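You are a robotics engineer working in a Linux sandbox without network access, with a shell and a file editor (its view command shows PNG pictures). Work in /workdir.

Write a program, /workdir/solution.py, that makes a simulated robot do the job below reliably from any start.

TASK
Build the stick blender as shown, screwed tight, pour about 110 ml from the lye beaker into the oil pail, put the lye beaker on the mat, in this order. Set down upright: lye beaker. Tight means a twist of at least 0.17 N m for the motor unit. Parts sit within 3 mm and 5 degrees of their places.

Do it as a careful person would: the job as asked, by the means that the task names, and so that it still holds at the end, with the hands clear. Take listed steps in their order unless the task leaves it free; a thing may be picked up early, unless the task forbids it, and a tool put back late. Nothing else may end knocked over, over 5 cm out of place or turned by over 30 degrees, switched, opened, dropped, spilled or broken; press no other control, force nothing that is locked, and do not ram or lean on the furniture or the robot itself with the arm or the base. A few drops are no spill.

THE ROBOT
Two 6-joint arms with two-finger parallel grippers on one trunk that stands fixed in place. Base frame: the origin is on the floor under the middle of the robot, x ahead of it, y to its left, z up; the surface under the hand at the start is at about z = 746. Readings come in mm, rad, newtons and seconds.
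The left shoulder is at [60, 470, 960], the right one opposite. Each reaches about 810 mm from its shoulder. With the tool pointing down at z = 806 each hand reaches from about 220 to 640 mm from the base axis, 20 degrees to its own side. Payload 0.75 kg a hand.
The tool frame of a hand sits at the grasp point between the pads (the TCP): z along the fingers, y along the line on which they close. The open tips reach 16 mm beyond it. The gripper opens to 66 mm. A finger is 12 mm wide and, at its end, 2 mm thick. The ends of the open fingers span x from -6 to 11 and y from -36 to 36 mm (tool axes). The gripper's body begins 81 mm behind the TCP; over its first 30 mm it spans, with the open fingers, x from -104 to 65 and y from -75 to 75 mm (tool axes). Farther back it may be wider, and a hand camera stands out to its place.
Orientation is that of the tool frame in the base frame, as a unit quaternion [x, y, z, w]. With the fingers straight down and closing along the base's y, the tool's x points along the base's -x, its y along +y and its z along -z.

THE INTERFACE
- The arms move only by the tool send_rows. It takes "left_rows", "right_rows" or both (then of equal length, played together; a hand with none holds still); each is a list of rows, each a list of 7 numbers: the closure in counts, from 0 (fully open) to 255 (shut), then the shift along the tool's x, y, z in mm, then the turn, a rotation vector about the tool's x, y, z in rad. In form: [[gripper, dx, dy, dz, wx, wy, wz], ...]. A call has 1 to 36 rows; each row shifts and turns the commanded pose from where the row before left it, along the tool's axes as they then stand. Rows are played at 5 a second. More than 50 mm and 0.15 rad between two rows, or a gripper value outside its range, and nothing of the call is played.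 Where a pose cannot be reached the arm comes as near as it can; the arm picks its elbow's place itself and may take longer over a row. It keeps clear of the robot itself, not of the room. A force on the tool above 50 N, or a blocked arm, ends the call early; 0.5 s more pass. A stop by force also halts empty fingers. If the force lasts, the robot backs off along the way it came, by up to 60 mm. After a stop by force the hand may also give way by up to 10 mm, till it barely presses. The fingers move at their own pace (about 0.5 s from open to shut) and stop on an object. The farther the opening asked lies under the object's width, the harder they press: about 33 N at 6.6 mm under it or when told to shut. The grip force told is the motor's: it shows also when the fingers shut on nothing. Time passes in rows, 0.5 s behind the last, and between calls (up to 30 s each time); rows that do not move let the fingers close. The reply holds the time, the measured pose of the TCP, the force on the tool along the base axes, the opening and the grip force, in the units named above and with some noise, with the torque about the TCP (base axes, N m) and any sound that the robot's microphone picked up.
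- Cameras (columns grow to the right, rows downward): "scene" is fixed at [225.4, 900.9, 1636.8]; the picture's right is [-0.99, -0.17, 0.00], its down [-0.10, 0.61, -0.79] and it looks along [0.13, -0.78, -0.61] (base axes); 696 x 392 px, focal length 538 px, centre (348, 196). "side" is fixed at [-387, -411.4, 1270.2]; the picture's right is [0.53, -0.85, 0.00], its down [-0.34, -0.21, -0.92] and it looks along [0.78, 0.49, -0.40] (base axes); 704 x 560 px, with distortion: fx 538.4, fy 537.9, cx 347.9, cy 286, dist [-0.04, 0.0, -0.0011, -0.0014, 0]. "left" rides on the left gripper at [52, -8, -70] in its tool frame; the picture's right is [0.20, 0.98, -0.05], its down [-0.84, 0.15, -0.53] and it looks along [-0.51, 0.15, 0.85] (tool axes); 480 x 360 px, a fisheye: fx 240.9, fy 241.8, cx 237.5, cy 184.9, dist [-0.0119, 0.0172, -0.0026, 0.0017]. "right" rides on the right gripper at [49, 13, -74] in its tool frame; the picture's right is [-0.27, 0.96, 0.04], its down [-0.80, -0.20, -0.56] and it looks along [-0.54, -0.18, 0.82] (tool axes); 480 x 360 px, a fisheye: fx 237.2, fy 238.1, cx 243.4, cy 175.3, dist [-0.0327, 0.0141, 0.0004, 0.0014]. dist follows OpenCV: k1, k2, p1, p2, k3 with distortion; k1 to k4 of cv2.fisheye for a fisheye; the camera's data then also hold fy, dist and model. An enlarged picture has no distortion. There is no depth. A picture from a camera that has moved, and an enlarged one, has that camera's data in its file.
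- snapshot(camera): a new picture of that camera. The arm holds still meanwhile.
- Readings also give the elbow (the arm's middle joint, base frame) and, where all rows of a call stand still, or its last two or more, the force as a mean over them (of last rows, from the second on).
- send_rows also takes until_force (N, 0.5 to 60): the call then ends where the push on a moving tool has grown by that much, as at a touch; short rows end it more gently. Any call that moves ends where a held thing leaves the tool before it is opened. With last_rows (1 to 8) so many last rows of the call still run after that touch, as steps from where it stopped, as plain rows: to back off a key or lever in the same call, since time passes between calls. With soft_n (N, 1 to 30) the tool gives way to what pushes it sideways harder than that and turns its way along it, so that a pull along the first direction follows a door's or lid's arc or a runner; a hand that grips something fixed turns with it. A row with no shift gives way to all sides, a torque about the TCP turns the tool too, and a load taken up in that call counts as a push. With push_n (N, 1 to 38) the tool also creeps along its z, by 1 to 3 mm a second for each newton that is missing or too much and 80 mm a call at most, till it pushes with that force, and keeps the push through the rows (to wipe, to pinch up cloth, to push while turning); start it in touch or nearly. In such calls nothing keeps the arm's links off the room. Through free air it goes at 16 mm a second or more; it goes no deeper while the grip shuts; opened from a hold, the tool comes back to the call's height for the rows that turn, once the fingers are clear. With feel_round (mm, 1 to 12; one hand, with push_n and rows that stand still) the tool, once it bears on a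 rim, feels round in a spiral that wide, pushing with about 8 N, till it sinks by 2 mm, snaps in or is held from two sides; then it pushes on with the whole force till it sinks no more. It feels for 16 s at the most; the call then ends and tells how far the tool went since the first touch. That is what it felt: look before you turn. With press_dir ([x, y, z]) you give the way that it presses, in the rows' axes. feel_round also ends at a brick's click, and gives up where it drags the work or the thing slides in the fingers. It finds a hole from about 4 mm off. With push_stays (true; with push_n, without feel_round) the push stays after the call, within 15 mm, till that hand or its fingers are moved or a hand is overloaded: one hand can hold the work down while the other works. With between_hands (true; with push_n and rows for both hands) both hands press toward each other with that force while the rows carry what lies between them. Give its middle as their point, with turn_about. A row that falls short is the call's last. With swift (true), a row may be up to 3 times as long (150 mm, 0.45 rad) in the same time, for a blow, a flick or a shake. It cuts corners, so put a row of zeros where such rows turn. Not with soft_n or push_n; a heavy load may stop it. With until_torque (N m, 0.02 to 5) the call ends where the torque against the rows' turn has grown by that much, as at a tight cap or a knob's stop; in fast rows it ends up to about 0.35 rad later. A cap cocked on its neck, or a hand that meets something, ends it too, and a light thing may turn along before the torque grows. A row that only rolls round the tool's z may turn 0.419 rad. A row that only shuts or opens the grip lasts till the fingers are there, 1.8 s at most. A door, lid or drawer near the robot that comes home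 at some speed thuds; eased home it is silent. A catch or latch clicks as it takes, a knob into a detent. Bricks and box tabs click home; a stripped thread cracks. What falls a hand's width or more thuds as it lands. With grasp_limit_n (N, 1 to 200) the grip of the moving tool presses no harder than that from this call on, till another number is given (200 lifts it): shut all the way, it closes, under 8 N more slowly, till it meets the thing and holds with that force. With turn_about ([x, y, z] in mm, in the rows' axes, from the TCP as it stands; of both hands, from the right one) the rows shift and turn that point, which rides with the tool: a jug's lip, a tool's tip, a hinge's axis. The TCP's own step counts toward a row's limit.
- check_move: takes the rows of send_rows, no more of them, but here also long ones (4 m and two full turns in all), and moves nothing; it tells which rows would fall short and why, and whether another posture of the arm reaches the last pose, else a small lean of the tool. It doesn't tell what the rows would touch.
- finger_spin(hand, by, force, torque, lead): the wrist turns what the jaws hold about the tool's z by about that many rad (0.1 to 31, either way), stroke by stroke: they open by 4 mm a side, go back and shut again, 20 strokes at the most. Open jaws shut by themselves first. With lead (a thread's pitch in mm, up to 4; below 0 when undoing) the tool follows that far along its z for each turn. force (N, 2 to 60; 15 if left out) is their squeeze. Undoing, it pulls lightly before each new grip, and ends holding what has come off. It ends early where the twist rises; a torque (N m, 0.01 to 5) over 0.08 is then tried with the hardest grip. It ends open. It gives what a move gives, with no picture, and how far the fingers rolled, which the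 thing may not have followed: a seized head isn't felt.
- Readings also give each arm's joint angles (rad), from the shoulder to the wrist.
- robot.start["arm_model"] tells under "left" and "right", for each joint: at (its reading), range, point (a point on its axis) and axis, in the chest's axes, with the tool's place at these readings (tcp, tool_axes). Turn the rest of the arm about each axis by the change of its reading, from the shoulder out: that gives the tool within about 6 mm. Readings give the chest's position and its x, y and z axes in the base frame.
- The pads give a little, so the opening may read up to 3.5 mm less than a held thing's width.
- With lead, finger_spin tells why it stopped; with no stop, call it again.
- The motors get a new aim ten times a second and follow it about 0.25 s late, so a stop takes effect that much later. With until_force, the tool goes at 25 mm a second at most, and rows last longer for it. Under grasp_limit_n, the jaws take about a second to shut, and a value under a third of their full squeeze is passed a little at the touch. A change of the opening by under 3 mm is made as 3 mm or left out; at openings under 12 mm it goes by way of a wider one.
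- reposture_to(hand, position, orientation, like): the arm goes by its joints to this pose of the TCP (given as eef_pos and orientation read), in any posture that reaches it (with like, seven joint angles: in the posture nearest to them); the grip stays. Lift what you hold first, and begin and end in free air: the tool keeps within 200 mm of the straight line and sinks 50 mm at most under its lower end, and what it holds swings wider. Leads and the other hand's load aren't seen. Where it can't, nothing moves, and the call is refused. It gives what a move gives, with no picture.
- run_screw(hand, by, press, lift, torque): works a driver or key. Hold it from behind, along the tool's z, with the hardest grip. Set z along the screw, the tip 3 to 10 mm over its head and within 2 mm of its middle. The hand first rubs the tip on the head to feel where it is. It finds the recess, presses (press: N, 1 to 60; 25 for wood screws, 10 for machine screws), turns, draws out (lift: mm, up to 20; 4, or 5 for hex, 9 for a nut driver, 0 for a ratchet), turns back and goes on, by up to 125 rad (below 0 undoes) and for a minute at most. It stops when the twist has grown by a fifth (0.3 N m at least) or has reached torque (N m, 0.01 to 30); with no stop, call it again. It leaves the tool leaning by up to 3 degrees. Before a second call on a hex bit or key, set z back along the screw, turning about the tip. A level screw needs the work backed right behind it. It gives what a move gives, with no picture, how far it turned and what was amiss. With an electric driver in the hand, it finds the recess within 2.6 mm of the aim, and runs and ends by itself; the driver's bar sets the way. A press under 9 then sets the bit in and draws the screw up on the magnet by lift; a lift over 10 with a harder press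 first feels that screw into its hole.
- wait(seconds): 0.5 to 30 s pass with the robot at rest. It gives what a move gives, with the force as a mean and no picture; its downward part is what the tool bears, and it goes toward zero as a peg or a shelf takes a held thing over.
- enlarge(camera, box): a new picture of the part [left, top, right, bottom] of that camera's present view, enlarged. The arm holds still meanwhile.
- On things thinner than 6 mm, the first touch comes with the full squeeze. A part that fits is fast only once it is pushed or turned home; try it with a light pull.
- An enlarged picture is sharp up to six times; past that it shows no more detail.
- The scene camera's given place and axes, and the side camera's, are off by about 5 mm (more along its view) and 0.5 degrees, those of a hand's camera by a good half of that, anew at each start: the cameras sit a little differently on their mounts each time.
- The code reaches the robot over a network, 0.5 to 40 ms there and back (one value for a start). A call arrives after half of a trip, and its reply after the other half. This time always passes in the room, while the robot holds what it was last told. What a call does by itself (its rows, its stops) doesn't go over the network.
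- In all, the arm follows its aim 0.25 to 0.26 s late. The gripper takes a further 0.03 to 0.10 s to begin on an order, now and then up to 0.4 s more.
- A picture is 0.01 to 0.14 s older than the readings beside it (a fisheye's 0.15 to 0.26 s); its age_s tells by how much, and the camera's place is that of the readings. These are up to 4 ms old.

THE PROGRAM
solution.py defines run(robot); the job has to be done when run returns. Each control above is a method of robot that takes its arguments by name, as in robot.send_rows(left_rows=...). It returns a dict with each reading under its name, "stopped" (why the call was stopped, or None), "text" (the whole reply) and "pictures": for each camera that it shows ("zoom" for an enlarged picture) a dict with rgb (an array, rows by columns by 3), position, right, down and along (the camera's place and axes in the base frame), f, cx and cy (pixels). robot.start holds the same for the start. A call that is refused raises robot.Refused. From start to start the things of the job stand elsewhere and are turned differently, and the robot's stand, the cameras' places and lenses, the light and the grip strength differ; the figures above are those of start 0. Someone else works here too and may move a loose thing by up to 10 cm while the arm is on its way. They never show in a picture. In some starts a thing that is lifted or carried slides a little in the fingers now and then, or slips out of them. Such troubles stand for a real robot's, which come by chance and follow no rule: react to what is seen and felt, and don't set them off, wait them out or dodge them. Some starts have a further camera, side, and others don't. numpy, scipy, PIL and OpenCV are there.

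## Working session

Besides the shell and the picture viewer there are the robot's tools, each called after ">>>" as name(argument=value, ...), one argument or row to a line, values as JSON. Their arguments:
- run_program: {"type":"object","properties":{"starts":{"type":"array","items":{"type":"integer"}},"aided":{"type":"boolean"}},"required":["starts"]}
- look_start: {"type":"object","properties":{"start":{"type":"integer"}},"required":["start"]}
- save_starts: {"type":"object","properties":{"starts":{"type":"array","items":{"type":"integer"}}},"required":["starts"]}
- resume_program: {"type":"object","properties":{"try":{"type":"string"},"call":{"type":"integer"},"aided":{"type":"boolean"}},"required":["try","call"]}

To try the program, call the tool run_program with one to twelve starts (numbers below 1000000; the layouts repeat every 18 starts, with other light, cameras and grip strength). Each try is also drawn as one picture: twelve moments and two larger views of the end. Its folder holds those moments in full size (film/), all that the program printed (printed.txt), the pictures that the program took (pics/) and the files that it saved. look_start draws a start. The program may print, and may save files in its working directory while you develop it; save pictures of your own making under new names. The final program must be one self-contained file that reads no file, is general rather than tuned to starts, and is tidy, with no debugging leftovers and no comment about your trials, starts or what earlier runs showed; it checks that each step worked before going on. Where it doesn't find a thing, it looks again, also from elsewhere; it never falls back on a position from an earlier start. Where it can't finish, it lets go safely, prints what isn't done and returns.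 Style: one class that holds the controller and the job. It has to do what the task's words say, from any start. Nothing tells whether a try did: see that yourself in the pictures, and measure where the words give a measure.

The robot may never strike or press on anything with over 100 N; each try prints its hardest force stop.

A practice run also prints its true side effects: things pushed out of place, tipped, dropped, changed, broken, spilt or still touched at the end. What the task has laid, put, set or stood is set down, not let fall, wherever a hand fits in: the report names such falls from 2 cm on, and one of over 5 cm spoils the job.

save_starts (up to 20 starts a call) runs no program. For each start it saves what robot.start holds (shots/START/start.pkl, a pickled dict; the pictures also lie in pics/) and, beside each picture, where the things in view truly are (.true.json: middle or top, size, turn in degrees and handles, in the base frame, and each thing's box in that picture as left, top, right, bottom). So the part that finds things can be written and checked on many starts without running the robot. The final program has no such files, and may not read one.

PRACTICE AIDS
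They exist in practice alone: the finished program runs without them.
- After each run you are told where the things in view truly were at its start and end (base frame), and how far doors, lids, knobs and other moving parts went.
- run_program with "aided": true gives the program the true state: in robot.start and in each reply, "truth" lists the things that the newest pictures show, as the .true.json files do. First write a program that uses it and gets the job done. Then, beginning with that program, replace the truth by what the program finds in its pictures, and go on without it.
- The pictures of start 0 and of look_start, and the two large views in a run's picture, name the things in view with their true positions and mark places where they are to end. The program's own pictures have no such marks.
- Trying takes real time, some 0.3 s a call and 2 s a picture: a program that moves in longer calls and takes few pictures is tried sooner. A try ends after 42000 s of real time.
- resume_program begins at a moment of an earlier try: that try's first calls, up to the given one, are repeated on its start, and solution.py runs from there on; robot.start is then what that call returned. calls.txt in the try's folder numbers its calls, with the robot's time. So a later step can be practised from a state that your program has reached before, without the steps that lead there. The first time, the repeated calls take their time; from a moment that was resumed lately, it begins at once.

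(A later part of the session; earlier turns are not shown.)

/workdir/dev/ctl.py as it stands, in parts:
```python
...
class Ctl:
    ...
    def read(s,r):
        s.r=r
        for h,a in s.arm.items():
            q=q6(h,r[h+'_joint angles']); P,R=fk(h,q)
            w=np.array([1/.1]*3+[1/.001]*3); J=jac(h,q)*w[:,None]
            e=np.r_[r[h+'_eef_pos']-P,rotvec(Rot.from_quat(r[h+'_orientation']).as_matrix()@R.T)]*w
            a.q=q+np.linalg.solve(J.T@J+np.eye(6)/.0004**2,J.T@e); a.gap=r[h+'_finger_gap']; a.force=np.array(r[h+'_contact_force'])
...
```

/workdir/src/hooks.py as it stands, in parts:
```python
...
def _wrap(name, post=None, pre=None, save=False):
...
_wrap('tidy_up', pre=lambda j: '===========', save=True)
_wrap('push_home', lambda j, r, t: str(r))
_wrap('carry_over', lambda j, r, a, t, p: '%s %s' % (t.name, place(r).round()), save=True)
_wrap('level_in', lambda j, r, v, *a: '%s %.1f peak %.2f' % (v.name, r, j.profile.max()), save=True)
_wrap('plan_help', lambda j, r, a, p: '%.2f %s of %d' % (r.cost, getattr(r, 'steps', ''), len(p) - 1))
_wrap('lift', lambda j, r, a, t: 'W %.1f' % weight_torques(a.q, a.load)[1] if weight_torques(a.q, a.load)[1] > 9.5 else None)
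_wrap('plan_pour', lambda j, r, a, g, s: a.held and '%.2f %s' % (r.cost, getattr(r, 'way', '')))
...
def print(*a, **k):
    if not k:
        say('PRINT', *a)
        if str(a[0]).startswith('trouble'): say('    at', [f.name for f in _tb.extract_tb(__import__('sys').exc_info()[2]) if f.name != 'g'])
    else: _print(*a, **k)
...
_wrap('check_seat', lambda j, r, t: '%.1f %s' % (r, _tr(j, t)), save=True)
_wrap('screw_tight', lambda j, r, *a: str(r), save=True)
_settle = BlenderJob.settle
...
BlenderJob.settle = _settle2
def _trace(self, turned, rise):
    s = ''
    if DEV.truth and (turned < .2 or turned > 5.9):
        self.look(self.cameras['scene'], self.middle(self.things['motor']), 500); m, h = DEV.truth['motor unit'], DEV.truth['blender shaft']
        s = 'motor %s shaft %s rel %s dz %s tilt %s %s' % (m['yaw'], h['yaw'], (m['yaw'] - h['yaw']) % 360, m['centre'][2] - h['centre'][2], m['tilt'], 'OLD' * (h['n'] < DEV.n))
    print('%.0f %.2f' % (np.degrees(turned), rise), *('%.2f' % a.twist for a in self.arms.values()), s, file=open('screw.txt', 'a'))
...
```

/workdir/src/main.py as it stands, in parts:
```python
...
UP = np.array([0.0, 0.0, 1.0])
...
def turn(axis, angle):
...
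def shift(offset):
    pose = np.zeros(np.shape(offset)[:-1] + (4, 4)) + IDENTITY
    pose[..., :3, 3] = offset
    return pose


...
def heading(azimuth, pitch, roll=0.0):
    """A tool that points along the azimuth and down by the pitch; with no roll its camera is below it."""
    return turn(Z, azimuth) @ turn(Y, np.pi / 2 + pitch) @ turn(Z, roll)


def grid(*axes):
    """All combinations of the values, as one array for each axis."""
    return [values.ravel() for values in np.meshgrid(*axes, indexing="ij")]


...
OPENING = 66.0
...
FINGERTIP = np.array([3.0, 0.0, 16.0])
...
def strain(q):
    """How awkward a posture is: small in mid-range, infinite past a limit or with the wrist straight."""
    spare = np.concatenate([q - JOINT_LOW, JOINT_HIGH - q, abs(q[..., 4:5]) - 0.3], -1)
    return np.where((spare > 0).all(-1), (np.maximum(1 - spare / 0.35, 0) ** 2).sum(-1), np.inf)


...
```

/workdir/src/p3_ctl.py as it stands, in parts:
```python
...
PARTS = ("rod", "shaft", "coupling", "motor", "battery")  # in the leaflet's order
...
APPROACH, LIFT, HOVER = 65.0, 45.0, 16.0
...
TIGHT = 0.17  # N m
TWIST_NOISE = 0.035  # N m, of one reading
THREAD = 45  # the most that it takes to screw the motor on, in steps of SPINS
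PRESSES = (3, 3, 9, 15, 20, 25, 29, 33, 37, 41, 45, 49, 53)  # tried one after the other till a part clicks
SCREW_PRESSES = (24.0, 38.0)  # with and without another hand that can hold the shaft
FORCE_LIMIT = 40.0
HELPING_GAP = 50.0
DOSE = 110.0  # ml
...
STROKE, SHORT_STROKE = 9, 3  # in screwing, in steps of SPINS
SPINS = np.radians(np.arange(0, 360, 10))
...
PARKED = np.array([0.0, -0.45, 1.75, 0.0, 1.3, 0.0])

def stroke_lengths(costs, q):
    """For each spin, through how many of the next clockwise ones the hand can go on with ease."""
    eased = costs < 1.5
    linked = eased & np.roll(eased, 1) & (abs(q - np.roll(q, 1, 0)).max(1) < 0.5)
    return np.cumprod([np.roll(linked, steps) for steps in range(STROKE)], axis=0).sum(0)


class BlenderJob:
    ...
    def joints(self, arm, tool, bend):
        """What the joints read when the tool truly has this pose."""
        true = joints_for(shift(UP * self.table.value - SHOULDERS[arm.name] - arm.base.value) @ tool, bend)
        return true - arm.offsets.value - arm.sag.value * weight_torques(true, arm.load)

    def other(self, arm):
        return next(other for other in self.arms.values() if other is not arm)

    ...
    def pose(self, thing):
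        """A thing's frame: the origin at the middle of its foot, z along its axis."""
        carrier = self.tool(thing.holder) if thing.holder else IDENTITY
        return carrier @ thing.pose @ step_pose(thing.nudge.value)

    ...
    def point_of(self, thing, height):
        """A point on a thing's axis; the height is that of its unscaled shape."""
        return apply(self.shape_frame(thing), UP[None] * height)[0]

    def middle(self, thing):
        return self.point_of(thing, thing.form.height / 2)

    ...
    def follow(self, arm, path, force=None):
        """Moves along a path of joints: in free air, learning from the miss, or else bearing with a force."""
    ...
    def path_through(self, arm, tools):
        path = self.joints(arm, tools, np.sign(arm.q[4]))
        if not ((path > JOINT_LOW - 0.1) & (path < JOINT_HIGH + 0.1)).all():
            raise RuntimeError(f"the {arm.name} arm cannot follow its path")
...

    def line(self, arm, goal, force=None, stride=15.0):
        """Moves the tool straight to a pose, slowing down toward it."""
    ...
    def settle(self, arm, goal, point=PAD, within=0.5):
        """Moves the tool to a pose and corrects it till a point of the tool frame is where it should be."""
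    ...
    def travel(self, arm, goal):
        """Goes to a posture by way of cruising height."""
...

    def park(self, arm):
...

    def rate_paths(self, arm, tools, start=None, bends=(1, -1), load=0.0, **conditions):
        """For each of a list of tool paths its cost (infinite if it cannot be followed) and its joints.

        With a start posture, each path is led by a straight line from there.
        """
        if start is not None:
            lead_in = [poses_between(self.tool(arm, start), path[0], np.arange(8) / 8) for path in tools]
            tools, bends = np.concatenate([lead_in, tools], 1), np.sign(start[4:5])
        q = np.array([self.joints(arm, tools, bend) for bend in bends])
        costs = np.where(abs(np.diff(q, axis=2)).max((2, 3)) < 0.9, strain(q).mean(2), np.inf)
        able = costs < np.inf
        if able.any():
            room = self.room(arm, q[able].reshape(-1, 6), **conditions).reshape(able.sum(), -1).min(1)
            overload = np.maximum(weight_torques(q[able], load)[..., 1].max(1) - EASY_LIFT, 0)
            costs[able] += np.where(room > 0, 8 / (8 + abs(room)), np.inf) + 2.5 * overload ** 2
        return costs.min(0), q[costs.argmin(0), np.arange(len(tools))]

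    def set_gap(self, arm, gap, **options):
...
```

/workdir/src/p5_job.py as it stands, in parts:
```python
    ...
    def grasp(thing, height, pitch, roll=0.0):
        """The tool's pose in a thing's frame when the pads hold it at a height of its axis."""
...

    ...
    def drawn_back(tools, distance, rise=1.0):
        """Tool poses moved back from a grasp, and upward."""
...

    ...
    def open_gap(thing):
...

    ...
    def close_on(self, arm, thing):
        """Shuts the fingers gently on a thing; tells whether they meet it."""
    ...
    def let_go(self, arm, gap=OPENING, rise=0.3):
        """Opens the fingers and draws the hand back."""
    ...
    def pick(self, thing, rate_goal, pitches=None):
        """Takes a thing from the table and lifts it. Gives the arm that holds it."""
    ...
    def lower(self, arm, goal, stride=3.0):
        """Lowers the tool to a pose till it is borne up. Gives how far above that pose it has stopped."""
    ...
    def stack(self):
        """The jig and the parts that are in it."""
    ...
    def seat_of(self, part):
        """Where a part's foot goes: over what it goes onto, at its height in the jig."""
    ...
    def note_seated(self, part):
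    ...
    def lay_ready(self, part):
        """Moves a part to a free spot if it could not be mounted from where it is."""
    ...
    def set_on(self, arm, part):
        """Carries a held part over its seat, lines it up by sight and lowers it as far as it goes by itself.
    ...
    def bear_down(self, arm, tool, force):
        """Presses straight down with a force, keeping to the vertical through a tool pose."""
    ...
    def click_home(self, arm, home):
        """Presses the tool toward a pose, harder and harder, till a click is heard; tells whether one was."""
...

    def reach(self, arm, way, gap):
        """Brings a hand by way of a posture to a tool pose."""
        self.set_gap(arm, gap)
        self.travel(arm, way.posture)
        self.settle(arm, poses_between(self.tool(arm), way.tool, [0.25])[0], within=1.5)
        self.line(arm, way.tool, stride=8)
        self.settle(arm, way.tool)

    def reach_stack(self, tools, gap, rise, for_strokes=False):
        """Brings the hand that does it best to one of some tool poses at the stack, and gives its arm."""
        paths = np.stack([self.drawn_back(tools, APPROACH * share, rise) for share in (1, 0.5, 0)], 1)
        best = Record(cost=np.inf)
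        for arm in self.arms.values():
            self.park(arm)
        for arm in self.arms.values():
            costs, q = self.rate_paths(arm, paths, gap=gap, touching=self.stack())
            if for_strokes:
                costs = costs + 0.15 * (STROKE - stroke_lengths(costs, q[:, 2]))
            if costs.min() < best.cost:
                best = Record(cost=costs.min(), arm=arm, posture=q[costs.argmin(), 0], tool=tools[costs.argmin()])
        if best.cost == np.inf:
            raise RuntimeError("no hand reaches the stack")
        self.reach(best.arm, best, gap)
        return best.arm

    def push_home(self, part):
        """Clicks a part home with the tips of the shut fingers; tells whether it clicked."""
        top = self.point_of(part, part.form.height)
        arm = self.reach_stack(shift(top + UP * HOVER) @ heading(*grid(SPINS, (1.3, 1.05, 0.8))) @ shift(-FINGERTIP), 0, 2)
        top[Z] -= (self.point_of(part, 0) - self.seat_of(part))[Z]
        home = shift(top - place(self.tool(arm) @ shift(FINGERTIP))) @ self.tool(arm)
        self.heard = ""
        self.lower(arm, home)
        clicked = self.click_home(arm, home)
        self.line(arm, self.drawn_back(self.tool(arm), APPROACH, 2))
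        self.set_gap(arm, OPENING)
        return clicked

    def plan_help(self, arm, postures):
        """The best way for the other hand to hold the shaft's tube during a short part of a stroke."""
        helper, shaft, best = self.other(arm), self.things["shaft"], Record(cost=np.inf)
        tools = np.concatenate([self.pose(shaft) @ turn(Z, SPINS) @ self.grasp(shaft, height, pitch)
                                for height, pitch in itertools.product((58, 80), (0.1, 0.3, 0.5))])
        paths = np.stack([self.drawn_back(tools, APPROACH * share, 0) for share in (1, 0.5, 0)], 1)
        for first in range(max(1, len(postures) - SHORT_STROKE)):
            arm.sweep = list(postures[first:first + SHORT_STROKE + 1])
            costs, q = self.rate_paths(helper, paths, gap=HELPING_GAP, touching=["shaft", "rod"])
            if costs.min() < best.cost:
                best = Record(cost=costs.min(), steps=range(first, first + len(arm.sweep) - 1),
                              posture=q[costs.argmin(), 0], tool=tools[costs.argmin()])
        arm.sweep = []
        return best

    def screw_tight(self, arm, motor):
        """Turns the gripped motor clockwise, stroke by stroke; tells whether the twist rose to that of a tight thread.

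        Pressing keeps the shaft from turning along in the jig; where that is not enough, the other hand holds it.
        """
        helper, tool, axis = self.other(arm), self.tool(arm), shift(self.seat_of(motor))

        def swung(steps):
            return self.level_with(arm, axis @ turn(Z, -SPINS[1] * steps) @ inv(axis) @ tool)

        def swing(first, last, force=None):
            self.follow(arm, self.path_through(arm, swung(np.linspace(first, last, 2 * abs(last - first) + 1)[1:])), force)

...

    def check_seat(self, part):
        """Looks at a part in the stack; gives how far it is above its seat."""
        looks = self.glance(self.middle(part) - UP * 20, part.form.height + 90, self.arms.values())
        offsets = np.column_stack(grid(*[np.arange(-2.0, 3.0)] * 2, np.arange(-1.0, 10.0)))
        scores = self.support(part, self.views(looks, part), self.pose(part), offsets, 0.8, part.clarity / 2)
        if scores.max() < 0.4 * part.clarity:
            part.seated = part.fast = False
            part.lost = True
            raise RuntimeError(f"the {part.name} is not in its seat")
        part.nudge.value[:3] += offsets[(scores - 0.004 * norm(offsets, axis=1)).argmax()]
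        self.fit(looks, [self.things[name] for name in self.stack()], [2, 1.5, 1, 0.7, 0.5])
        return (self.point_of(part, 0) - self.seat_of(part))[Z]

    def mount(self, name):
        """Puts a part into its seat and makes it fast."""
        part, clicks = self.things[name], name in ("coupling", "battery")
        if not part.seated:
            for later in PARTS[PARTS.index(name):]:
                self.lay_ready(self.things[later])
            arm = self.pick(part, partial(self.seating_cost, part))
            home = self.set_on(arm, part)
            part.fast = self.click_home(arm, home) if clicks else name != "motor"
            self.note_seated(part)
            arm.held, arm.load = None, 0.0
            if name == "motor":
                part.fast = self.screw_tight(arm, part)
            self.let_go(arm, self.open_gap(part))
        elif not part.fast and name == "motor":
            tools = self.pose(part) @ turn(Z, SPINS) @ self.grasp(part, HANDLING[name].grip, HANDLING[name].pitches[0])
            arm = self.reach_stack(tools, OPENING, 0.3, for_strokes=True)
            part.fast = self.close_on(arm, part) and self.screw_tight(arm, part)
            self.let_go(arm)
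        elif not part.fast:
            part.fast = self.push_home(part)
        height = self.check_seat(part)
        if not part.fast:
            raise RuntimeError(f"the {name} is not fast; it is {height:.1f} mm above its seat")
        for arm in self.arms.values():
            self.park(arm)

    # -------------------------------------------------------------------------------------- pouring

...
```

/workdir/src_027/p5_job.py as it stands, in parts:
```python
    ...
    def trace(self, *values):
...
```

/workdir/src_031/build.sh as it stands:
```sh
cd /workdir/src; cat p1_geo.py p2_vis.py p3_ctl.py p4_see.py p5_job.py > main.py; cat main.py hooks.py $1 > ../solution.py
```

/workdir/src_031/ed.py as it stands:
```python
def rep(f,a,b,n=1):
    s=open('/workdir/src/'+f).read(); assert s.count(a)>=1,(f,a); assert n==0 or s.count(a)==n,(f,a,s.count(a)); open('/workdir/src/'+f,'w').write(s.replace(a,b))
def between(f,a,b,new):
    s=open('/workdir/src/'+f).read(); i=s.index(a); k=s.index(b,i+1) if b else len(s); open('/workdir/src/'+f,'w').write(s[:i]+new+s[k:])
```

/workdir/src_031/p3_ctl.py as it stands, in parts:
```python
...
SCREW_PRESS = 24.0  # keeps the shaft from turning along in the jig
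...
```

```bash
cd /workdir/src && cat > e.py <<'E'
from ed import *
between('p5_job.py','    def reach(self','    def push_home(','''    def ways_to_stack(self, arm, tools, gap, rise):
        """For each of some tool poses at the stack, a hand's way there and its cost."""
        paths = np.stack([self.drawn_back(tools, APPROACH * share, rise) for share in (1, 0.5, 0)], 1)
        costs, q = self.rate_paths(arm, paths, gap=gap, touching=self.stack()[1:])
        return [Record(cost=cost, arm=arm, gap=gap, rise=rise, postures=postures, tool=tool)
                for cost, postures, tool in zip(costs, q, tools)]

    def reach(self, way):
        if way.cost == np.inf:
            raise RuntimeError("no hand reaches the stack")
        self.set_gap(way.arm, way.gap)
        self.travel(way.arm, way.postures[0])
        self.settle(way.arm, self.drawn_back(way.tool, APPROACH - 12, way.rise), within=1.5)
        self.line(way.arm, way.tool, stride=8)
        self.settle(way.arm, way.tool)

''')
between('p5_job.py','    def push_home(','    def check_seat(','''    def push_home(self, part):
        """Clicks a part home with the tips of the shut fingers; tells whether it clicked."""
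        top = self.point_of(part, part.form.height)
        tools = shift(top + UP * HOVER) @ heading(*grid(SPINS, (1.3, 1.05, 0.8))) @ shift(-FINGERTIP)
        way = cheapest(way for arm in self.arms.values() for way in self.ways_to_stack(arm, tools, 0, 2))
        self.reach(way)
        home = shift(UP * (self.seat_of(part) - self.point_of(part, 0) - HOVER)) @ way.tool
        self.heard = ""
        self.lower(way.arm, home)
        clicked = self.click_home(way.arm, home)
        self.line(way.arm, self.drawn_back(home, APPROACH, way.rise))
        self.set_gap(way.arm, OPENING)
        return clicked

    def screw(self, arm, stroke, count, press, helper=None):
        """Presses the gripped motor down and turns it clockwise, in strokes of so many steps, up to a count of steps.

        A helper grips the shaft after two strokes. Tells whether the twist rose to that of a tight thread.
        """
        motor = self.things["motor"]
        tool, axis = self.tool(arm), shift(self.seat_of(motor))
        twists, rises = [[] for _ in range(stroke)], [0.0, 0.0]

        def swing(first, last, force=None):
            spins = -SPINS[1] * np.linspace(first, last, 2 * abs(last - first) + 1)[1:]
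            self.follow(arm, self.path_through(arm, axis @ turn(Z, spins) @ inv(axis) @ tool), force)

        for strokes, step in (divmod(done, stroke) for done in range(count)):
            if strokes and not step:
                self.bear_down(arm, self.tool(arm), 0)
                self.set_gap(arm, OPENING)
                swing(stroke, 0)
                self.settle(arm, tool, within=0.7)
                if helper and strokes == 2:
                    self.close_on(helper, self.things["shaft"])
                if not self.close_on(arm, motor):
                    raise RuntimeError("the motor is not between the fingers")
            swing(step, step + 1, -UP * press)
            idle = twists[step][:2 if helper else 30 // stroke]  # the twist shows the joints' friction, too
            rises.append(arm.twist - np.median(idle or arm.twist))
            twists[step].append(arm.twist)
            self.trace(SPINS[1] * (strokes * stroke + step + 1), rises[-1], helper)
            tight = min(rises[-3:]) > TIGHT and np.mean(rises[-3:]) > TIGHT + 2 * TWIST_NOISE
            if tight:
                break
        self.bear_down(arm, self.tool(arm), 0)
        return tight or np.mean(rises[-STROKE:]) > TIGHT + TWIST_NOISE / 2

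    def plan_tightening(self):
        """The best ways for one hand to turn the seated motor by a short stroke and the other to hold the shaft."""
        motor, shaft, plans = self.things["motor"], self.things["shaft"], []
        for arm in self.arms.values():
            helper = self.other(arm)
            arm.sweep = helper.sweep = [PARKED]
            tools = np.concatenate([self.pose(shaft) @ turn(Z, SPINS) @ self.grasp(shaft, *how)
                                    for how in itertools.product((58, 80), (0.1, 0.3, 0.5), (0, np.pi))])
            tools = np.array([way.tool for way in self.ways_to_stack(helper, tools, HELPING_GAP, 0) if way.cost < 3])
            for how in ((69, 0.35), (105, 0.35), (105, 0.7), (110, 1.05)) if len(tools) else ():
                ways = self.ways_to_stack(arm, self.pose(motor) @ turn(Z, SPINS) @ self.grasp(motor, *how), OPENING, 0.3)
                q = np.array([way.postures[-1] for way in ways])
                for i in np.flatnonzero(stroke_lengths(np.array([way.cost for way in ways]), q) > SHORT_STROKE)[::2]:
                    arm.sweep = [q[i], q[i - SHORT_STROKE]]
                    holding = cheapest(self.ways_to_stack(helper, tools, HELPING_GAP, 0))
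                    plans.append(Record(cost=ways[i].cost + holding.cost, turning=ways[i], holding=holding))
            arm.sweep = helper.sweep = []
        return cheapest(plans)

    def screw_on(self, arm):
        """Screws the gripped motor on with one hand, pressing so that the shaft does not turn along in the jig."""
        self.park(self.other(arm))
        axis = shift(self.seat_of(self.things["motor"]))
        tools = axis @ turn(Z, SPINS) @ inv(axis) @ self.tool(arm)
        costs, q = self.rate_paths(arm, np.stack([tools, self.drawn_back(tools, APPROACH, 0.3)], 1),
                                   bends=np.sign(arm.q[4:5]), gap=OPENING, touching=self.stack())
        costs[0] = 0
        press = SCREW_PRESS if self.plan_tightening().cost < np.inf else FORCE_LIMIT
        return self.screw(arm, max(2, stroke_lengths(costs, q[:, 0])[0]), THREAD, press)

    def tighten(self):
        """Tightens the motor while the other hand holds the shaft; tells whether it is tight."""
        plan = self.plan_tightening()
        if plan.cost == np.inf:
            return False
        arm, helper = plan.turning.arm, plan.holding.arm
        self.reach(plan.turning)
        self.reach(plan.holding)
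        tight = self.close_on(arm, self.things["motor"]) and self.screw(arm, SHORT_STROKE, THREAD, SCREW_PRESS / 2, helper)
        self.let_go(helper, HELPING_GAP, rise=0)
        self.let_go(arm)
        return tight

''')
between('p5_job.py','    def mount(self','    # -------------------------------------------------------------------------------------- pouring','''    def mount(self, name):
        """Puts a part into its seat and makes it fast."""
        part, clicks = self.things[name], name in ("coupling", "battery")
        if not part.seated:
            for later in PARTS[PARTS.index(name):]:
                self.lay_ready(self.things[later])
            arm = self.pick(part, partial(self.seating_cost, part))
            home = self.set_on(arm, part)
            part.fast = self.click_home(arm, home) if clicks else name != "motor"
            self.note_seated(part)
            arm.held, arm.load = None, 0.0
            if name == "motor":
                part.fast = self.screw_on(arm)
            self.let_go(arm, self.open_gap(part))
        self.check_seat(part)
        self.park_both()
        if not part.fast:
            part.fast = self.push_home(part) if clicks else self.tighten()
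            self.check_seat(part)
            self.park_both()
        if not part.fast:
            raise RuntimeError(f"the {name} is not fast")

''')
rep('p5_job.py','''        for arm in self.arms.values():
            self.park(arm)

    def attempt''','''        self.park_both()

    def attempt''')
rep('p3_ctl.py','''    def rate_paths(''','''    def park_both(self):
        for arm in self.arms.values():
            self.park(arm)

    def rate_paths(''')
rep('p3_ctl.py','SCREW_PRESSES = (24.0, 38.0)  # with and without another hand that can hold the shaft\nFORCE_LIMIT = 40.0\n','SCREW_PRESS, FORCE_LIMIT = 26.0, 40.0\n')
rep('p3_ctl.py','THREAD = 45 ','THREAD = 50 ')
rep('p3_ctl.py','''def stroke_lengths(''','''def cheapest(options):
    return min(options, key=lambda option: option.cost, default=Record(cost=np.inf))


def stroke_lengths(''')
rep('hooks.py',"def _trace(self, turned, rise):","def _trace(self, turned, rise, helper):")
rep('hooks.py',"(turned < .2 or turned > 5.9)","(turned < .2 or turned > 5.9 or helper)")
rep('hooks.py',"_wrap('screw_tight', lambda j, r, *a: str(r), save=True)","_wrap('screw', lambda j, r, a, *b: '%s %s %s' % (r, a.name, b[:3]), save=True)\n_wrap('tighten', pre=lambda j: '', save=True)")
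rep('hooks.py',"_wrap('plan_help', lambda j, r, a, p: '%.2f %s of %d' % (r.cost, getattr(r, 'steps', ''), len(p) - 1))\n","")
rep('hooks.py',"_wrap('push_home', lambda j, r, t: str(r))","_wrap('push_home', lambda j, r, t: str(r), save=True)")
between('o4.py','    L=max(2',None,'''    L=max(2,stroke_lengths(costs,q[:,0])[0]); t=time.time(); p=j.plan_tightening()
    az=lambda T:'az %.0f p %.1f z %.0f%s'%(np.degrees(np.arctan2(T[1,2],T[0,2])),np.arcsin(-T[2,2]),T[2,3],'R'*int(T[2,0]>0))
    print(s%18,arm.name,'L',L,'%.1fs plan %.2f'%(time.time()-t,p.cost),*((p.turning.arm.name,az(p.turning.tool),'|',az(p.holding.tool),'%.2f'%p.holding.cost) if p.cost<99 else ()))
''')
E
python e.py && sh build.sh && python o4.py `seq 18 33`
```

```text
0 left L 9 0.2s plan 0.42 right az 100 p 0.4 z 263 | az -70 p 0.3 z 105 0.22
1 left L 4 0.3s plan 0.38 right az 80 p 1.0 z 244 | az -80 p 0.3 z 94 0.21
2 left L 5 0.4s plan 0.39 right az 90 p 1.0 z 261 | az -60 p 0.3 z 101 0.22
3 left L 8 0.3s plan 0.40 left az 0 p 1.0 z 264 | az 30 p 0.3 z 102 0.23
4 left L 9 0.3s plan 0.41 right az 50 p 1.0 z 266 | az -60 p 0.3 z 103 0.24
5 left L 5 0.4s plan 0.40 left az 0 p 1.0 z 275 | az 30 p 0.3 z 106 0.23
6 left L 4 0.4s plan 0.39 right az 80 p 1.0 z 273 | az -90 p 0.3 z 105 0.22
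7 left L 9 0.3s plan 0.40 right az 70 p 1.0 z 254 | az -100 p 0.3 z 98 0.23
8 left L 9 0.1s plan inf
9 left L 7 0.3s plan 0.38 right az 90 p 1.0 z 248 | az -70 p 0.3 z 96 0.22
10 left L 9 0.4s plan 0.40 right az 110 p 0.4 z 241 | az -60 p 0.3 z 96 0.21
11 left L 5 0.1s plan 0.94 left az 0 p 1.0 z 263 | az 30 p 0.3 z 101 0.76
12 left L 5 0.2s plan 0.43 right az 100 p 0.4 z 243 | az -70 p 0.3 z 97 0.21
31 none
14 left L 9 0.1s plan inf
15 left L 9 0.3s plan 0.44 right az 80 p 0.7 z 277 | az -70 p 0.3 z 109 0.22
```

```bash
cd /workdir/src && cat > t2.py <<'E'
exec(open('o4.py').read())
print({n:j.middle(t)[:2].round() for n,t in j.things.items() if n in('jig','pail','beaker')})
sh=j.things['shaft']; h=j.arms['right']; j.arms['left'].sweep=[PARKED]
for th,H,gap,rise in ((sh,(58,80),50,0),(m,(69,105),66,.3)):
 for how in itertools.product(H,(-.1,0,.1,.2,.3,.45,.7),(0,)):
    tools=j.pose(th)@turn(Z,SPINS)@j.grasp(th,*how); W=j.ways_to_stack(h,tools,gap,rise)
    print(th.name,how,np.array([w.cost for w in W])[1:12],np.minimum(*[strain(j.joints(h,tools,b)) for b in(1,-1)])[3:10])
E
python t2.py 26 | sed 's/  */ /g'
```

```text
8 left L 9 0.1s plan inf
{'pail': array([453., 36.]), 'jig': array([435., 195.]), 'beaker': array([ 373., -145.])}
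shaft (58, -0.1, 0) [inf inf inf inf inf inf inf inf inf inf inf] [inf inf inf inf inf inf inf]
shaft (58, 0, 0) [inf inf inf inf inf inf inf inf inf inf inf] [inf inf inf inf inf inf inf]
shaft (58, 0.1, 0) [inf inf inf inf inf inf inf inf inf inf inf] [inf inf inf inf inf inf inf]
shaft (58, 0.2, 0) [inf inf inf inf inf inf inf inf inf inf inf] [ inf inf inf 1.71 inf inf inf]
shaft (58, 0.3, 0) [inf inf inf inf inf inf inf inf inf inf inf] [inf inf inf inf inf inf inf]
shaft (58, 0.45, 0) [inf inf inf inf inf inf inf inf inf inf inf] [inf inf inf inf inf inf inf]
shaft (58, 0.7, 0) [inf inf inf inf inf inf inf inf inf inf inf] [inf inf inf inf inf inf inf]
shaft (80, -0.1, 0) [inf inf inf inf inf inf inf inf inf inf inf] [inf inf inf inf inf inf inf]
shaft (80, 0, 0) [inf inf inf inf inf inf inf inf inf inf inf] [inf inf inf inf inf inf inf]
shaft (80, 0.1, 0) [inf inf inf inf inf inf inf inf inf inf inf] [ inf inf 1.12 1.13 1.12 inf inf]
shaft (80, 0.2, 0) [inf inf inf inf inf inf inf inf inf inf inf] [ inf inf 1.35 1.56 1.39 inf inf]
shaft (80, 0.3, 0) [inf inf inf inf inf inf inf inf inf inf inf] [ inf 1.44 inf inf inf 1.4 inf]
shaft (80, 0.45, 0) [inf inf inf inf inf inf inf inf inf inf inf] [ inf inf inf inf inf 1.72 inf]
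shaft (80, 0.7, 0) [inf inf inf inf inf inf inf inf inf inf inf] [inf inf inf inf inf inf inf]
motor (69, -0.1, 0) [ inf inf 0.89 0.38 0.32 0.31 0.31 0.36 0.76 inf inf] [1.63 0.4 0.24 0.25 0.24 0.35 1.3 ]
motor (69, 0, 0) [ inf inf 0.73 0.31 0.37 0.46 0.39 0.3 0.61 inf inf] [1.39 0.3 0.41 0.56 0.44 0.29 1.08]
motor (69, 0.1, 0) [ inf inf 0.71 0.33 0.7 inf 0.77 0.36 0.58 inf inf] [1.43 0.36 0.82 inf 0.91 0.38 1.09]
motor (69, 0.2, 0) [ inf inf inf 0.45 inf inf inf 0.51 0.7 inf inf] [ inf 0.48 inf inf inf 0.51 1.4 ]
motor (69, 0.3, 0) [ inf inf inf 0.55 inf inf inf 0.61 inf inf inf] [ inf 0.64 inf inf inf 0.63 inf]
motor (69, 0.45, 0) [ inf inf inf inf 0.95 inf 1.04 inf inf inf inf] [ inf inf 0.89 1.04 0.9 inf inf]
motor (69, 0.7, 0) [inf inf inf inf inf inf inf inf inf inf inf] [inf inf inf inf inf inf inf]
motor (105, -0.1, 0) [ inf inf 0.74 0.3 0.31 0.35 0.32 0.29 0.62 inf inf] [1.38 0.22 0.22 0.31 0.23 0.19 1.05]
motor (105, 0, 0) [ inf inf 0.67 0.28 0.49 0.71 0.54 0.29 0.55 inf inf] [1.33 0.23 0.54 0.85 0.6 0.23 0.99]
motor (105, 0.1, 0) [ inf inf inf 0.35 inf inf inf 0.39 0.6 inf inf] [ inf 0.35 inf inf inf 0.38 1.18]
motor (105, 0.2, 0) [ inf inf inf 0.46 inf inf inf 0.52 inf inf inf] [ inf 0.49 inf inf inf 0.51 inf]
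motor (105, 0.3, 0) [ inf inf inf 0.54 inf inf inf 0.57 inf inf inf] [ inf 0.79 1.04 inf inf 0.7 inf]
motor (105, 0.45, 0) [ inf inf inf inf inf 0.93 0.81 inf inf inf inf] [ inf inf inf 0.97 1.11 inf inf]
motor (105, 0.7, 0) [inf inf inf inf inf inf inf inf inf inf inf] [inf inf inf inf inf inf inf]
```

```bash
cd /workdir/src && cat > e.py <<'E'
from ed import *
rep('p5_job.py','for how in ((69, 0.35), (105, 0.35), (105, 0.7), (110, 1.05))','for how in ((90, -0.05), (100, 0.35), (105, 0.7), (110, 1.05))')
rep('p5_job.py','Tells whether the twist rose to that of a tight thread.\n','Gives the twist that has been reached.\n')
rep('p5_job.py','        return tight or np.mean(rises[-STROKE:]) > TIGHT + TWIST_NOISE / 2\n','        return np.mean(rises[-3 if tight else -STROKE:])\n')
rep('p5_job.py','''        press = SCREW_PRESS if self.plan_tightening().cost < np.inf else FORCE_LIMIT
        return self.screw(arm, max(2, stroke_lengths(costs, q[:, 0])[0]), THREAD, press)
''','''        stroke = max(2, stroke_lengths(costs, q[:, 0])[0])
        if self.plan_tightening().cost < np.inf:
            return self.screw(arm, stroke, SCREW_PRESS) > TIGHT + TWIST_NOISE
        return self.screw(arm, stroke, FORCE_LIMIT) > TIGHT - TWIST_NOISE
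''')
rep('p5_job.py','''        """Screws the gripped motor on with one hand, pressing so that the shaft does not turn along in the jig."""''',
'''        """Screws the gripped motor on with one hand; tells whether it is tight.

        Pressing keeps the shaft from turning along in the jig: harder, if no second hand could hold it.
        """''')
rep('p5_job.py','def screw(self, arm, stroke, count, press, helper=None):','def screw(self, arm, stroke, press, helper=None):')
rep('p5_job.py','in strokes of so many steps, up to a count of steps.','in strokes of so many steps, till the twist rises.')
rep('p5_job.py','for done in range(count)','for done in range(5 * stroke if helper else THREAD)')
rep('p5_job.py','self.screw(arm, SHORT_STROKE, THREAD, SCREW_PRESS / 2, helper)','self.screw(arm, SHORT_STROKE, SCREW_PRESS / 2, helper) > TIGHT')
rep('hooks.py',"'%s %s %s' % (r, a.name, b[:3])","'%.2f %s %s' % (r, a.name, b[:2])")
E
python e.py && sh build.sh && python o4.py 26 29; python -m pyflakes main.py 2>&1 | head
```

```text
8 left L 9 0.1s plan inf
11 left L 5 0.1s plan 0.94 left az 0 p 1.0 z 263 | az 30 p 0.3 z 101 0.76
python3.13: No module named pyflakes
```

>>> run_program(
  starts=[16,17,23,24,26,31,33,36],
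  aided=true,
)

```text
start 16: the program ran to its end; ended at 1218 s after 1112 calls; force stops 0; side effects: none; picture: runs/032_start16/film.png
truly, at the start (base frame, mm): beater rod middle [316.0, 199.0, 816.0], turned -10.0 degrees; blender shaft middle [393.0, 161.0, 813.0], turned 2.0 degrees; drive coupling middle [369.0, 48.0, 751.0], turned -1.0 degrees; motor unit middle [563.0, 105.0, 769.0], turned -168.0 degrees; battery pack middle [340.0, -23.0, 766.0], turned 139.0 degrees; lye beaker middle [380.0, -250.0, 789.0], turned -158.0 degrees; oil pail middle [537.0, -255.0, 789.0], turned 119.0 degrees; mat top [496.0, -380.0, 744.0], turned -96.0 degrees
truly, at the end (base frame, mm): beater rod middle [655.0, 324.0, 769.0], turned -101.0 degrees; blender shaft middle [631.0, 329.0, 771.0], turned -96.0 degrees; drive coupling middle [729.0, 311.0, 768.0], turned 81.0 degrees; motor unit middle [756.0, 306.0, 769.0], turned -100.0 degrees; battery pack middle [340.0, -23.0, 766.0], turned 139.0 degrees; lye beaker middle [380.0, -250.0, 789.0], turned -158.0 degrees; oil pail middle [537.0, -255.0, 789.0], turned 119.0 degrees; mat top [496.0, -380.0, 744.0], turned -96.0 degrees

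start 17: the program ran to its end; ended at 795 s after 624 calls; force stops 0; side effects: none; picture: runs/032_start17/film.png
truly, at the start (base frame, mm): beater rod middle [314.0, 108.0, 810.0], turned -114.0 degrees; blender shaft middle [530.0, 315.0, 807.0], turned -161.0 degrees; drive coupling middle [260.0, 354.0, 746.0], turned 100.0 degrees; motor unit middle [408.0, 239.0, 763.0], turned -91.0 degrees; battery pack middle [336.0, 297.0, 760.0], turned -84.0 degrees; lye beaker middle [273.0, -288.0, 783.0], turned 44.0 degrees; oil pail middle [378.0, -95.0, 783.0], turned -172.0 degrees; mat top [423.0, -290.0, 738.0], turned -94.0 degrees
truly, at the end (base frame, mm): beater rod middle [429.0, 60.0, 834.0], turned -72.0 degrees; blender shaft middle [429.0, 60.0, 823.0], turned 139.0 degrees; drive coupling middle [429.0, 60.0, 910.0], turned 111.0 degrees; motor unit middle [429.0, 60.0, 946.0], turned -160.0 degrees; battery pack middle [429.0, 60.0, 1025.0], turned 36.0 degrees; lye beaker middle [424.0, -291.0, 786.0], turned 15.0 degrees; oil pail middle [378.0, -95.0, 783.0], turned -172.0 degrees; mat top [423.0, -290.0, 738.0], turned -94.0 degrees

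start 23: the program ran to its end; ended at 1085 s after 875 calls; force stops 0; side effects: none; picture: runs/032_start23/film.png
truly, at the start (base frame, mm): beater rod middle [547.0, 163.0, 819.0], turned 12.0 degrees; blender shaft middle [377.0, 418.0, 816.0], turned 173.0 degrees; drive coupling middle [287.0, 57.0, 753.0], turned -41.0 degrees; motor unit middle [352.0, 179.0, 771.0], turned 25.0 degrees; battery pack middle [435.0, 297.0, 768.0], turned 42.0 degrees; lye beaker middle [378.0, -345.0, 790.0], turned 168.0 degrees; oil pail middle [521.0, -45.0, 790.0], turned -96.0 degrees; mat top [541.0, -260.0, 746.0], turned -76.0 degrees
truly, at the end (base frame, mm): beater rod middle [439.0, 75.0, 844.0], turned 128.0 degrees; blender shaft middle [438.0, 75.0, 833.0], turned -14.0 degrees; drive coupling middle [439.0, 75.0, 921.0], turned -9.0 degrees; motor unit middle [438.0, 75.0, 959.0], turned -26.0 degrees; battery pack middle [438.0, 75.0, 1039.0], turned 172.0 degrees; lye beaker middle [543.0, -260.0, 793.0], turned -172.0 degrees; oil pail middle [521.0, -45.0, 790.0], turned -96.0 degrees; mat top [541.0, -260.0, 746.0], turned -76.0 degrees

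start 24: the program ran to its end; ended at 1479 s after 1270 calls; force stops 0; side effects: none; picture: runs/032_start24/film.png
truly, at the start (base frame, mm): beater rod middle [221.0, 93.0, 812.0], turned -22.0 degrees; blender shaft middle [301.0, 182.0, 808.0], turned 154.0 degrees; drive coupling middle [522.0, -27.0, 746.0], turned 136.0 degrees; motor unit middle [382.0, 320.0, 764.0], turned -142.0 degrees; battery pack middle [254.0, 327.0, 761.0], turned -139.0 degrees; lye beaker middle [521.0, -154.0, 783.0], turned -22.0 degrees; oil pail middle [347.0, -193.0, 783.0], turned 109.0 degrees; mat top [459.0, -362.0, 739.0], turned -87.0 degrees
truly, at the end (base frame, mm): beater rod middle [421.0, -14.0, 837.0], turned -97.0 degrees; blender shaft middle [421.0, -14.0, 825.0], turned -21.0 degrees; drive coupling middle [421.0, -14.0, 914.0], turned -104.0 degrees; motor unit middle [421.0, -14.0, 951.0], turned -70.0 degrees; battery pack middle [421.0, -14.0, 1030.0], turned 113.0 degrees; lye beaker middle [464.0, -361.0, 786.0], turned -12.0 degrees; oil pail middle [347.0, -193.0, 783.0], turned 109.0 degrees; mat top [459.0, -362.0, 739.0], turned -87.0 degrees

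start 26: the program ran to its end; ended at 840 s after 679 calls; force stops 0; side effects: none; picture: runs/032_start26/film.png
truly, at the start (base frame, mm): beater rod middle [270.0, 173.0, 824.0], turned 81.0 degrees; blender shaft middle [222.0, 299.0, 821.0], turned 151.0 degrees; drive coupling middle [345.0, 517.0, 758.0], turned 26.0 degrees; motor unit middle [321.0, 320.0, 776.0], turned 86.0 degrees; battery pack middle [478.0, 336.0, 773.0], turned -147.0 degrees; lye beaker middle [373.0, -148.0, 795.0], turned -110.0 degrees; oil pail middle [453.0, 34.0, 795.0], turned 20.0 degrees; mat top [521.0, -146.0, 750.0], turned -79.0 degrees
truly, at the end (base frame, mm): beater rod middle [435.0, 194.0, 850.0], turned 111.0 degrees; blender shaft middle [435.0, 195.0, 838.0], turned 165.0 degrees; drive coupling middle [435.0, 194.0, 928.0], turned -23.0 degrees; motor unit middle [435.0, 195.0, 966.0], turned -167.0 degrees; battery pack middle [435.0, 195.0, 1047.0], turned -127.0 degrees; lye beaker middle [524.0, -145.0, 798.0], turned -131.0 degrees; oil pail middle [453.0, 34.0, 795.0], turned 20.0 degrees; mat top [521.0, -146.0, 750.0], turned -79.0 degrees

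start 31: the program ran to its end; ended at 938 s after 768 calls; force stops 0; side effects: none; picture: runs/032_start31/film.png
truly, at the start (base frame, mm): beater rod middle [546.0, 289.0, 807.0], turned 113.0 degrees; blender shaft middle [454.0, 259.0, 804.0], turned -55.0 degrees; drive coupling middle [347.0, 21.0, 746.0], turned -26.0 degrees; motor unit middle [565.0, -9.0, 763.0], turned -103.0 degrees; battery pack middle [276.0, 49.0, 760.0], turned 70.0 degrees; lye beaker middle [286.0, -332.0, 784.0], turned -173.0 degrees; oil pail middle [380.0, -131.0, 784.0], turned -8.0 degrees; mat top [427.0, -317.0, 740.0], turned -95.0 degrees
truly, at the end (base frame, mm): beater rod middle [436.0, 34.0, 830.0], turned 123.0 degrees; blender shaft middle [435.0, 34.0, 819.0], turned 105.0 degrees; drive coupling middle [436.0, 34.0, 901.0], turned -16.0 degrees; motor unit middle [435.0, 34.0, 935.0], turned 132.0 degrees; battery pack middle [435.0, 34.0, 1009.0], turned -160.0 degrees; lye beaker middle [426.0, -316.0, 787.0], turned 177.0 degrees; oil pail middle [380.0, -131.0, 784.0], turned -8.0 degrees; mat top [427.0, -317.0, 740.0], turned -95.0 degrees

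start 33: the program ran to its end; ended at 1227 s after 1096 calls; force stops 1, the hardest at 50 N; side effects: sb shaft is still touched; picture: runs/032_start33/film.png
truly, at the start (base frame, mm): beater rod middle [546.0, -11.0, 830.0], turned 59.0 degrees; blender shaft middle [323.0, 207.0, 827.0], turned 141.0 degrees; drive coupling middle [416.0, 262.0, 762.0], turned -117.0 degrees; motor unit middle [266.0, 44.0, 780.0], turned -90.0 degrees; battery pack middle [481.0, 192.0, 777.0], turned 88.0 degrees; lye beaker middle [242.0, -172.0, 799.0], turned 98.0 degrees; oil pail middle [384.0, -118.0, 799.0], turned -86.0 degrees; mat top [404.0, -324.0, 754.0], turned -100.0 degrees
truly, at the end (base frame, mm): beater rod middle [362.0, 482.0, 1165.0], turned 56.0 degrees; blender shaft middle [343.0, 488.0, 1175.0], turned 100.0 degrees; drive coupling middle [432.0, 462.0, 1131.0], turned -122.0 degrees; motor unit middle [457.0, 454.0, 1120.0], turned 166.0 degrees; battery pack middle [481.0, 192.0, 777.0], turned 88.0 degrees; lye beaker middle [242.0, -172.0, 799.0], turned 98.0 degrees; oil pail middle [384.0, -118.0, 799.0], turned -86.0 degrees; mat top [404.0, -324.0, 754.0], turned -100.0 degrees

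start 36: the program ran to its end; ended at 812 s after 649 calls; force stops 0; side effects: none; picture: runs/032_start36/film.png
truly, at the start (base frame, mm): beater rod middle [422.0, 267.0, 821.0], turned -65.0 degrees; blender shaft middle [326.0, 3.0, 818.0], turned 133.0 degrees; drive coupling middle [305.0, -68.0, 756.0], turned -77.0 degrees; motor unit middle [559.0, 163.0, 774.0], turned -73.0 degrees; battery pack middle [612.0, 252.0, 771.0], turned -20.0 degrees; lye beaker middle [306.0, -178.0, 793.0], turned 25.0 degrees; oil pail middle [491.0, -131.0, 794.0], turned -164.0 degrees; mat top [438.0, -331.0, 749.0], turned -104.0 degrees
truly, at the end (base frame, mm): beater rod middle [500.0, 14.0, 846.0], turned -156.0 degrees; blender shaft middle [501.0, 14.0, 835.0], turned 132.0 degrees; drive coupling middle [500.0, 14.0, 922.0], turned -88.0 degrees; motor unit middle [501.0, 14.0, 959.0], turned 102.0 degrees; battery pack middle [501.0, 14.0, 1038.0], turned -40.0 degrees; lye beaker middle [439.0, -329.0, 796.0], turned -115.0 degrees; oil pail middle [491.0, -131.0, 794.0], turned -164.0 degrees; mat top [438.0, -331.0, 749.0], turned -104.0 degrees
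```

```bash
cd /workdir/src && cat > sm.sh <<'E'
# sm.sh run [starts]: key events
r=$1; shift; S="$@"; [ -z "$S" ] && S=$(ls -d /workdir/runs/${r}_start* | sed 's/.*start//')
for s in $S; do echo "== $s: $(grep -E 'PRINT|click_home|screw |tighten|push_home|pour tilt|level_in|find_again|lift|!!|Error|settle took| at \[' /workdir/runs/${r}_start$s/log.txt | grep -v "'heard: snap'\]" | sed -E 's/ +[0-9]+s +/ /; s/ +/ /g; s/\[ /[/g; s/ \| true-est.*//; s/ pics [0-9]+//; s/(settle took [0-9]+).*/\1/; s/[0-9]+_[a-z_]+\.pkl//; s/click_home/click/; s/level_in //; s/PRINT //' | cut -c1-${W:-130} | head -${N:-22} | tr '\n' ';')"; done
E
sh sm.sh 032
```

```text
== 16: 96 beaker 62.1 peak 0.29 020;145 settle took 12;213 settle took 9;390 find_again coupling [367.3 72.6 10.2] tilt 0.0;414 find_again coupling [402.2 10.8 10.2] tilt 0.0;470 click True max F 29 at [-2.3 1.7 -0.1] ;507 lift W 9.8 ;555 trouble: the motor is not between the fingers;555 at ['attempt', 'mount', 'screw_on', 'screw'];565 trouble: the motor is not in its seat;565 at ['attempt', 'mount', 'check_seat'];677 trouble: the motor is nowhere to be seen;677 at ['attempt', 'tidy_up', 'find_again'];785 trouble: the motor is nowhere to be seen;785 at ['attempt', 'tidy_up', 'find_again'];892 trouble: the motor is nowhere to be seen;892 at ['attempt', 'tidy_up', 'find_again'];1004 trouble: the motor is nowhere to be seen;1004 at ['attempt', 'tidy_up', 'find_again'];1112 trouble: the motor is nowhere to be seen;1112 at ['attempt', 'tidy_up', 'find_again'];1112 not done: mount the motor, mount the battery, pour the lye, put the beaker on the mat, clear the hands;
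== 17: 91 beaker 62.0 peak 0.16 020;296 settle took 8;317 click True max F 32 at [1.2 1.2 2.6] ;459 screw 0.37 left (np.int64(9), 26.0) 064;527 click True max F 21 at [-0.4 -0. -0.6] ;576 pail 35.1 peak 0.41 083;584 pail 40.5 peak 0.33 084;584 pour tilt 82.8 (82.4) poured 104.3 fill 119.6 true tilt 82 [{'n': 584}, {'n': 584}];586 poured about 104 ml;624 all done;
== 23: 94 beaker 62.9 peak 0.32 020;342 settle took 12;360 click True max F 26 at [-0. 0.1 0.6] ;592 screw 0.19 left (np.int64(5), 26.0) 064;602 tighten ;678 screw 0.61 left (3, 13.0) 067;755 click True max F 38 at [-1.1 -0.8 -0.7] ;769 !! send_rows None ["right hand out of reach, approached as far as the arm can: row 14 (row 14: the arm can't take that pose fr;771 !! send_rows None ["right hand out of reach, approached as far as the arm can: row 31 (row 31: the arm can't take that pose fr;773 !! send_rows None ['right hand out of reach, approached as far as the arm can: row 20 (row 20: joint 4 at its end (1 is at the;774 !! send_rows None ['right hand out of reach, approached as far as the arm can: row 4 (row 4: joint 4 at its end (1 is at the s;775 trouble: the right arm does not get where it is sent;775 at ['attempt', 'pour_lye', 'pick', 'travel', 'go'];815 pail 35.1 peak 0.47 086;823 pail 40.7 peak 0.29 087;823 pour tilt 82.1 (81.8) poured 107.0 fill 121.5 true tilt 82 [{'n': 823}, {'n': 823}];825 poured about 107 ml;870 find_again beaker [548.3 -259.1 47.8] tilt 0.0;875 all done;
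== 24: 94 beaker 61.8 peak 0.42 020;120 find_again coupling [528. -90.8 10.4] tilt 0.0;120 trouble: the coupling cannot be taken;120 at ['attempt', 'mount', 'lay_ready', 'pick'];273 settle took 8;399 click True max F 27 at [-0.1 -0.4 -1.3] ;594 screw 0.14 left (np.int64(9), 26.0) 081;605 tighten ;686 screw 0.29 right (3, 13.0) 084;726 !! send_rows stopped in row 4 (left hand): the held thing left the tool; the commanded pose is now the measured one ['stopped ;726 trouble: the left arm was stopped: stopped in row 4 (left hand): the held thing left the tool; the commanded pose is now the m;726 at ['attempt', 'mount', 'set_on', 'travel', 'go', 'follow', 'play'];742 find_again battery [293.6 374.1 28. ] tilt 90.0;789 settle took 11;810 click True max F 31 at [1.5 -2.1 -0.3] ;863 pail 35.3 peak 0.34 108;871 pail 40.8 peak 0.45 109;871 pour tilt 83.0 (82.9) poured 105.7 fill 119.2 true tilt 83 [{'n': 871}, {'n': 871}];873 poured about 106 ml;1019 trouble: the beaker is nowhere to be seen;1019 at ['attempt', 'put_beaker_on_mat', 'still_in_place', 'find_again'];1022 !! send_rows None ["right hand out of reach, approached as far as the arm can: row 16 (row 16: the arm can't take that pose f;
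== 26: 94 beaker 62.8 peak 0.32 020;142 settle took 9;317 click True max F 25 at [1. 1.4 0.8] ;351 find_again motor [299.3 266.1 28.5] tilt 90.0;507 screw 0.29 left (np.int64(9), 40.0) 067;581 click True max F 29 at [1. 1.2 -0.1] ;629 pail 35.5 peak 0.36 086;637 pail 41.1 peak 0.42 087;637 pour tilt 82.2 (82.0) poured 107.2 fill 121.3 true tilt 82 [{'n': 637}, {'n': 637}];639 poured about 107 ml;679 all done;
== 31: 90 beaker 61.9 peak 0.23 020;381 click True max F 28 at [0.6 -0.9 1.4] ;420 lift W 9.9 ;446 settle took 10;598 screw 0.27 right (np.int64(7), 26.0) 064;668 click True max F 16 at [0.5 -0.3 -0.2] ;720 pail 34.8 peak 0.39 085;728 pail 40.0 peak 0.36 086;728 pour tilt 82.9 (82.6) poured 101.4 fill 119.4 true tilt 82 [{'n': 728}, {'n': 728}];730 poured about 101 ml;768 all done;
== 33: 89 beaker 61.9 peak 0.30 020;139 settle took 8;357 click True max F 27 at [0.3 0.3 -0. ] ;544 screw 0.15 left (np.int64(9), 26.0) 066;554 tighten ;623 screw 0.70 right (3, 13.0) 069;636 trouble: the motor is not in its seat;636 at ['attempt', 'mount', 'check_seat'];639 !! send_rows stopped in row 14 (left hand): the held thing left the tool; the commanded pose is now the measured one ['stopped;639 trouble: the left arm was stopped: stopped in row 14 (left hand): the held thing left the tool; the commanded pose is now the ;639 at ['attempt', 'tidy_up', 'find_again', 'travel', 'go', 'follow', 'play'];749 trouble: the motor is nowhere to be seen;749 at ['attempt', 'tidy_up', 'find_again'];766 !! send_rows stopped in row 5 (left hand): the force on the tool passed its limit at 50 N (the readings are from after the sto;766 trouble: the left arm was stopped: stopped in row 5 (left hand): the force on the tool passed its limit at 50 N (the readings ;766 at ['attempt', 'tidy_up', 'find_again',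 'travel', 'go', 'follow', 'play'];873 trouble: the motor is nowhere to be seen;873 at ['attempt', 'tidy_up', 'find_again'];986 trouble: the motor is nowhere to be seen;986 at ['attempt', 'tidy_up', 'find_again'];1096 trouble: the motor is nowhere to be seen;1096 at ['attempt', 'tidy_up', 'find_again'];
== 36: 95 beaker 62.6 peak 0.31 020;205 settle took 11;296 settle took 8;313 click True max F 22 at [-1.4 1.1 -0.5] ;350 lift W 9.9 ;353 !! send_rows None ["left hand out of reach, approached as far as the arm can: row 4 (row 4: the arm can't take that pose from ;355 !! send_rows None ["left hand out of reach, approached as far as the arm can: row 1 (row 1: the arm can't take that pose from ;485 screw 0.29 left (np.int64(9), 26.0) 064;553 click True max F 17 at [0.3 -0.1 -1.3] ;597 pail 36.3 peak 0.31 083;605 pail 41.0 peak 0.31 084;605 pour tilt 82.3 (81.8) poured 95.1 fill 120.9 true tilt 81 [{'n': 605}, {'n': 605}];611 pail 41.8 peak 0.32 085;611 pour tilt 90.0 (89.4) poured 106.1 fill 120.9 true tilt 88 [{'n': 611}, {'n': 611}];613 poured about 106 ml;649 all done;
```

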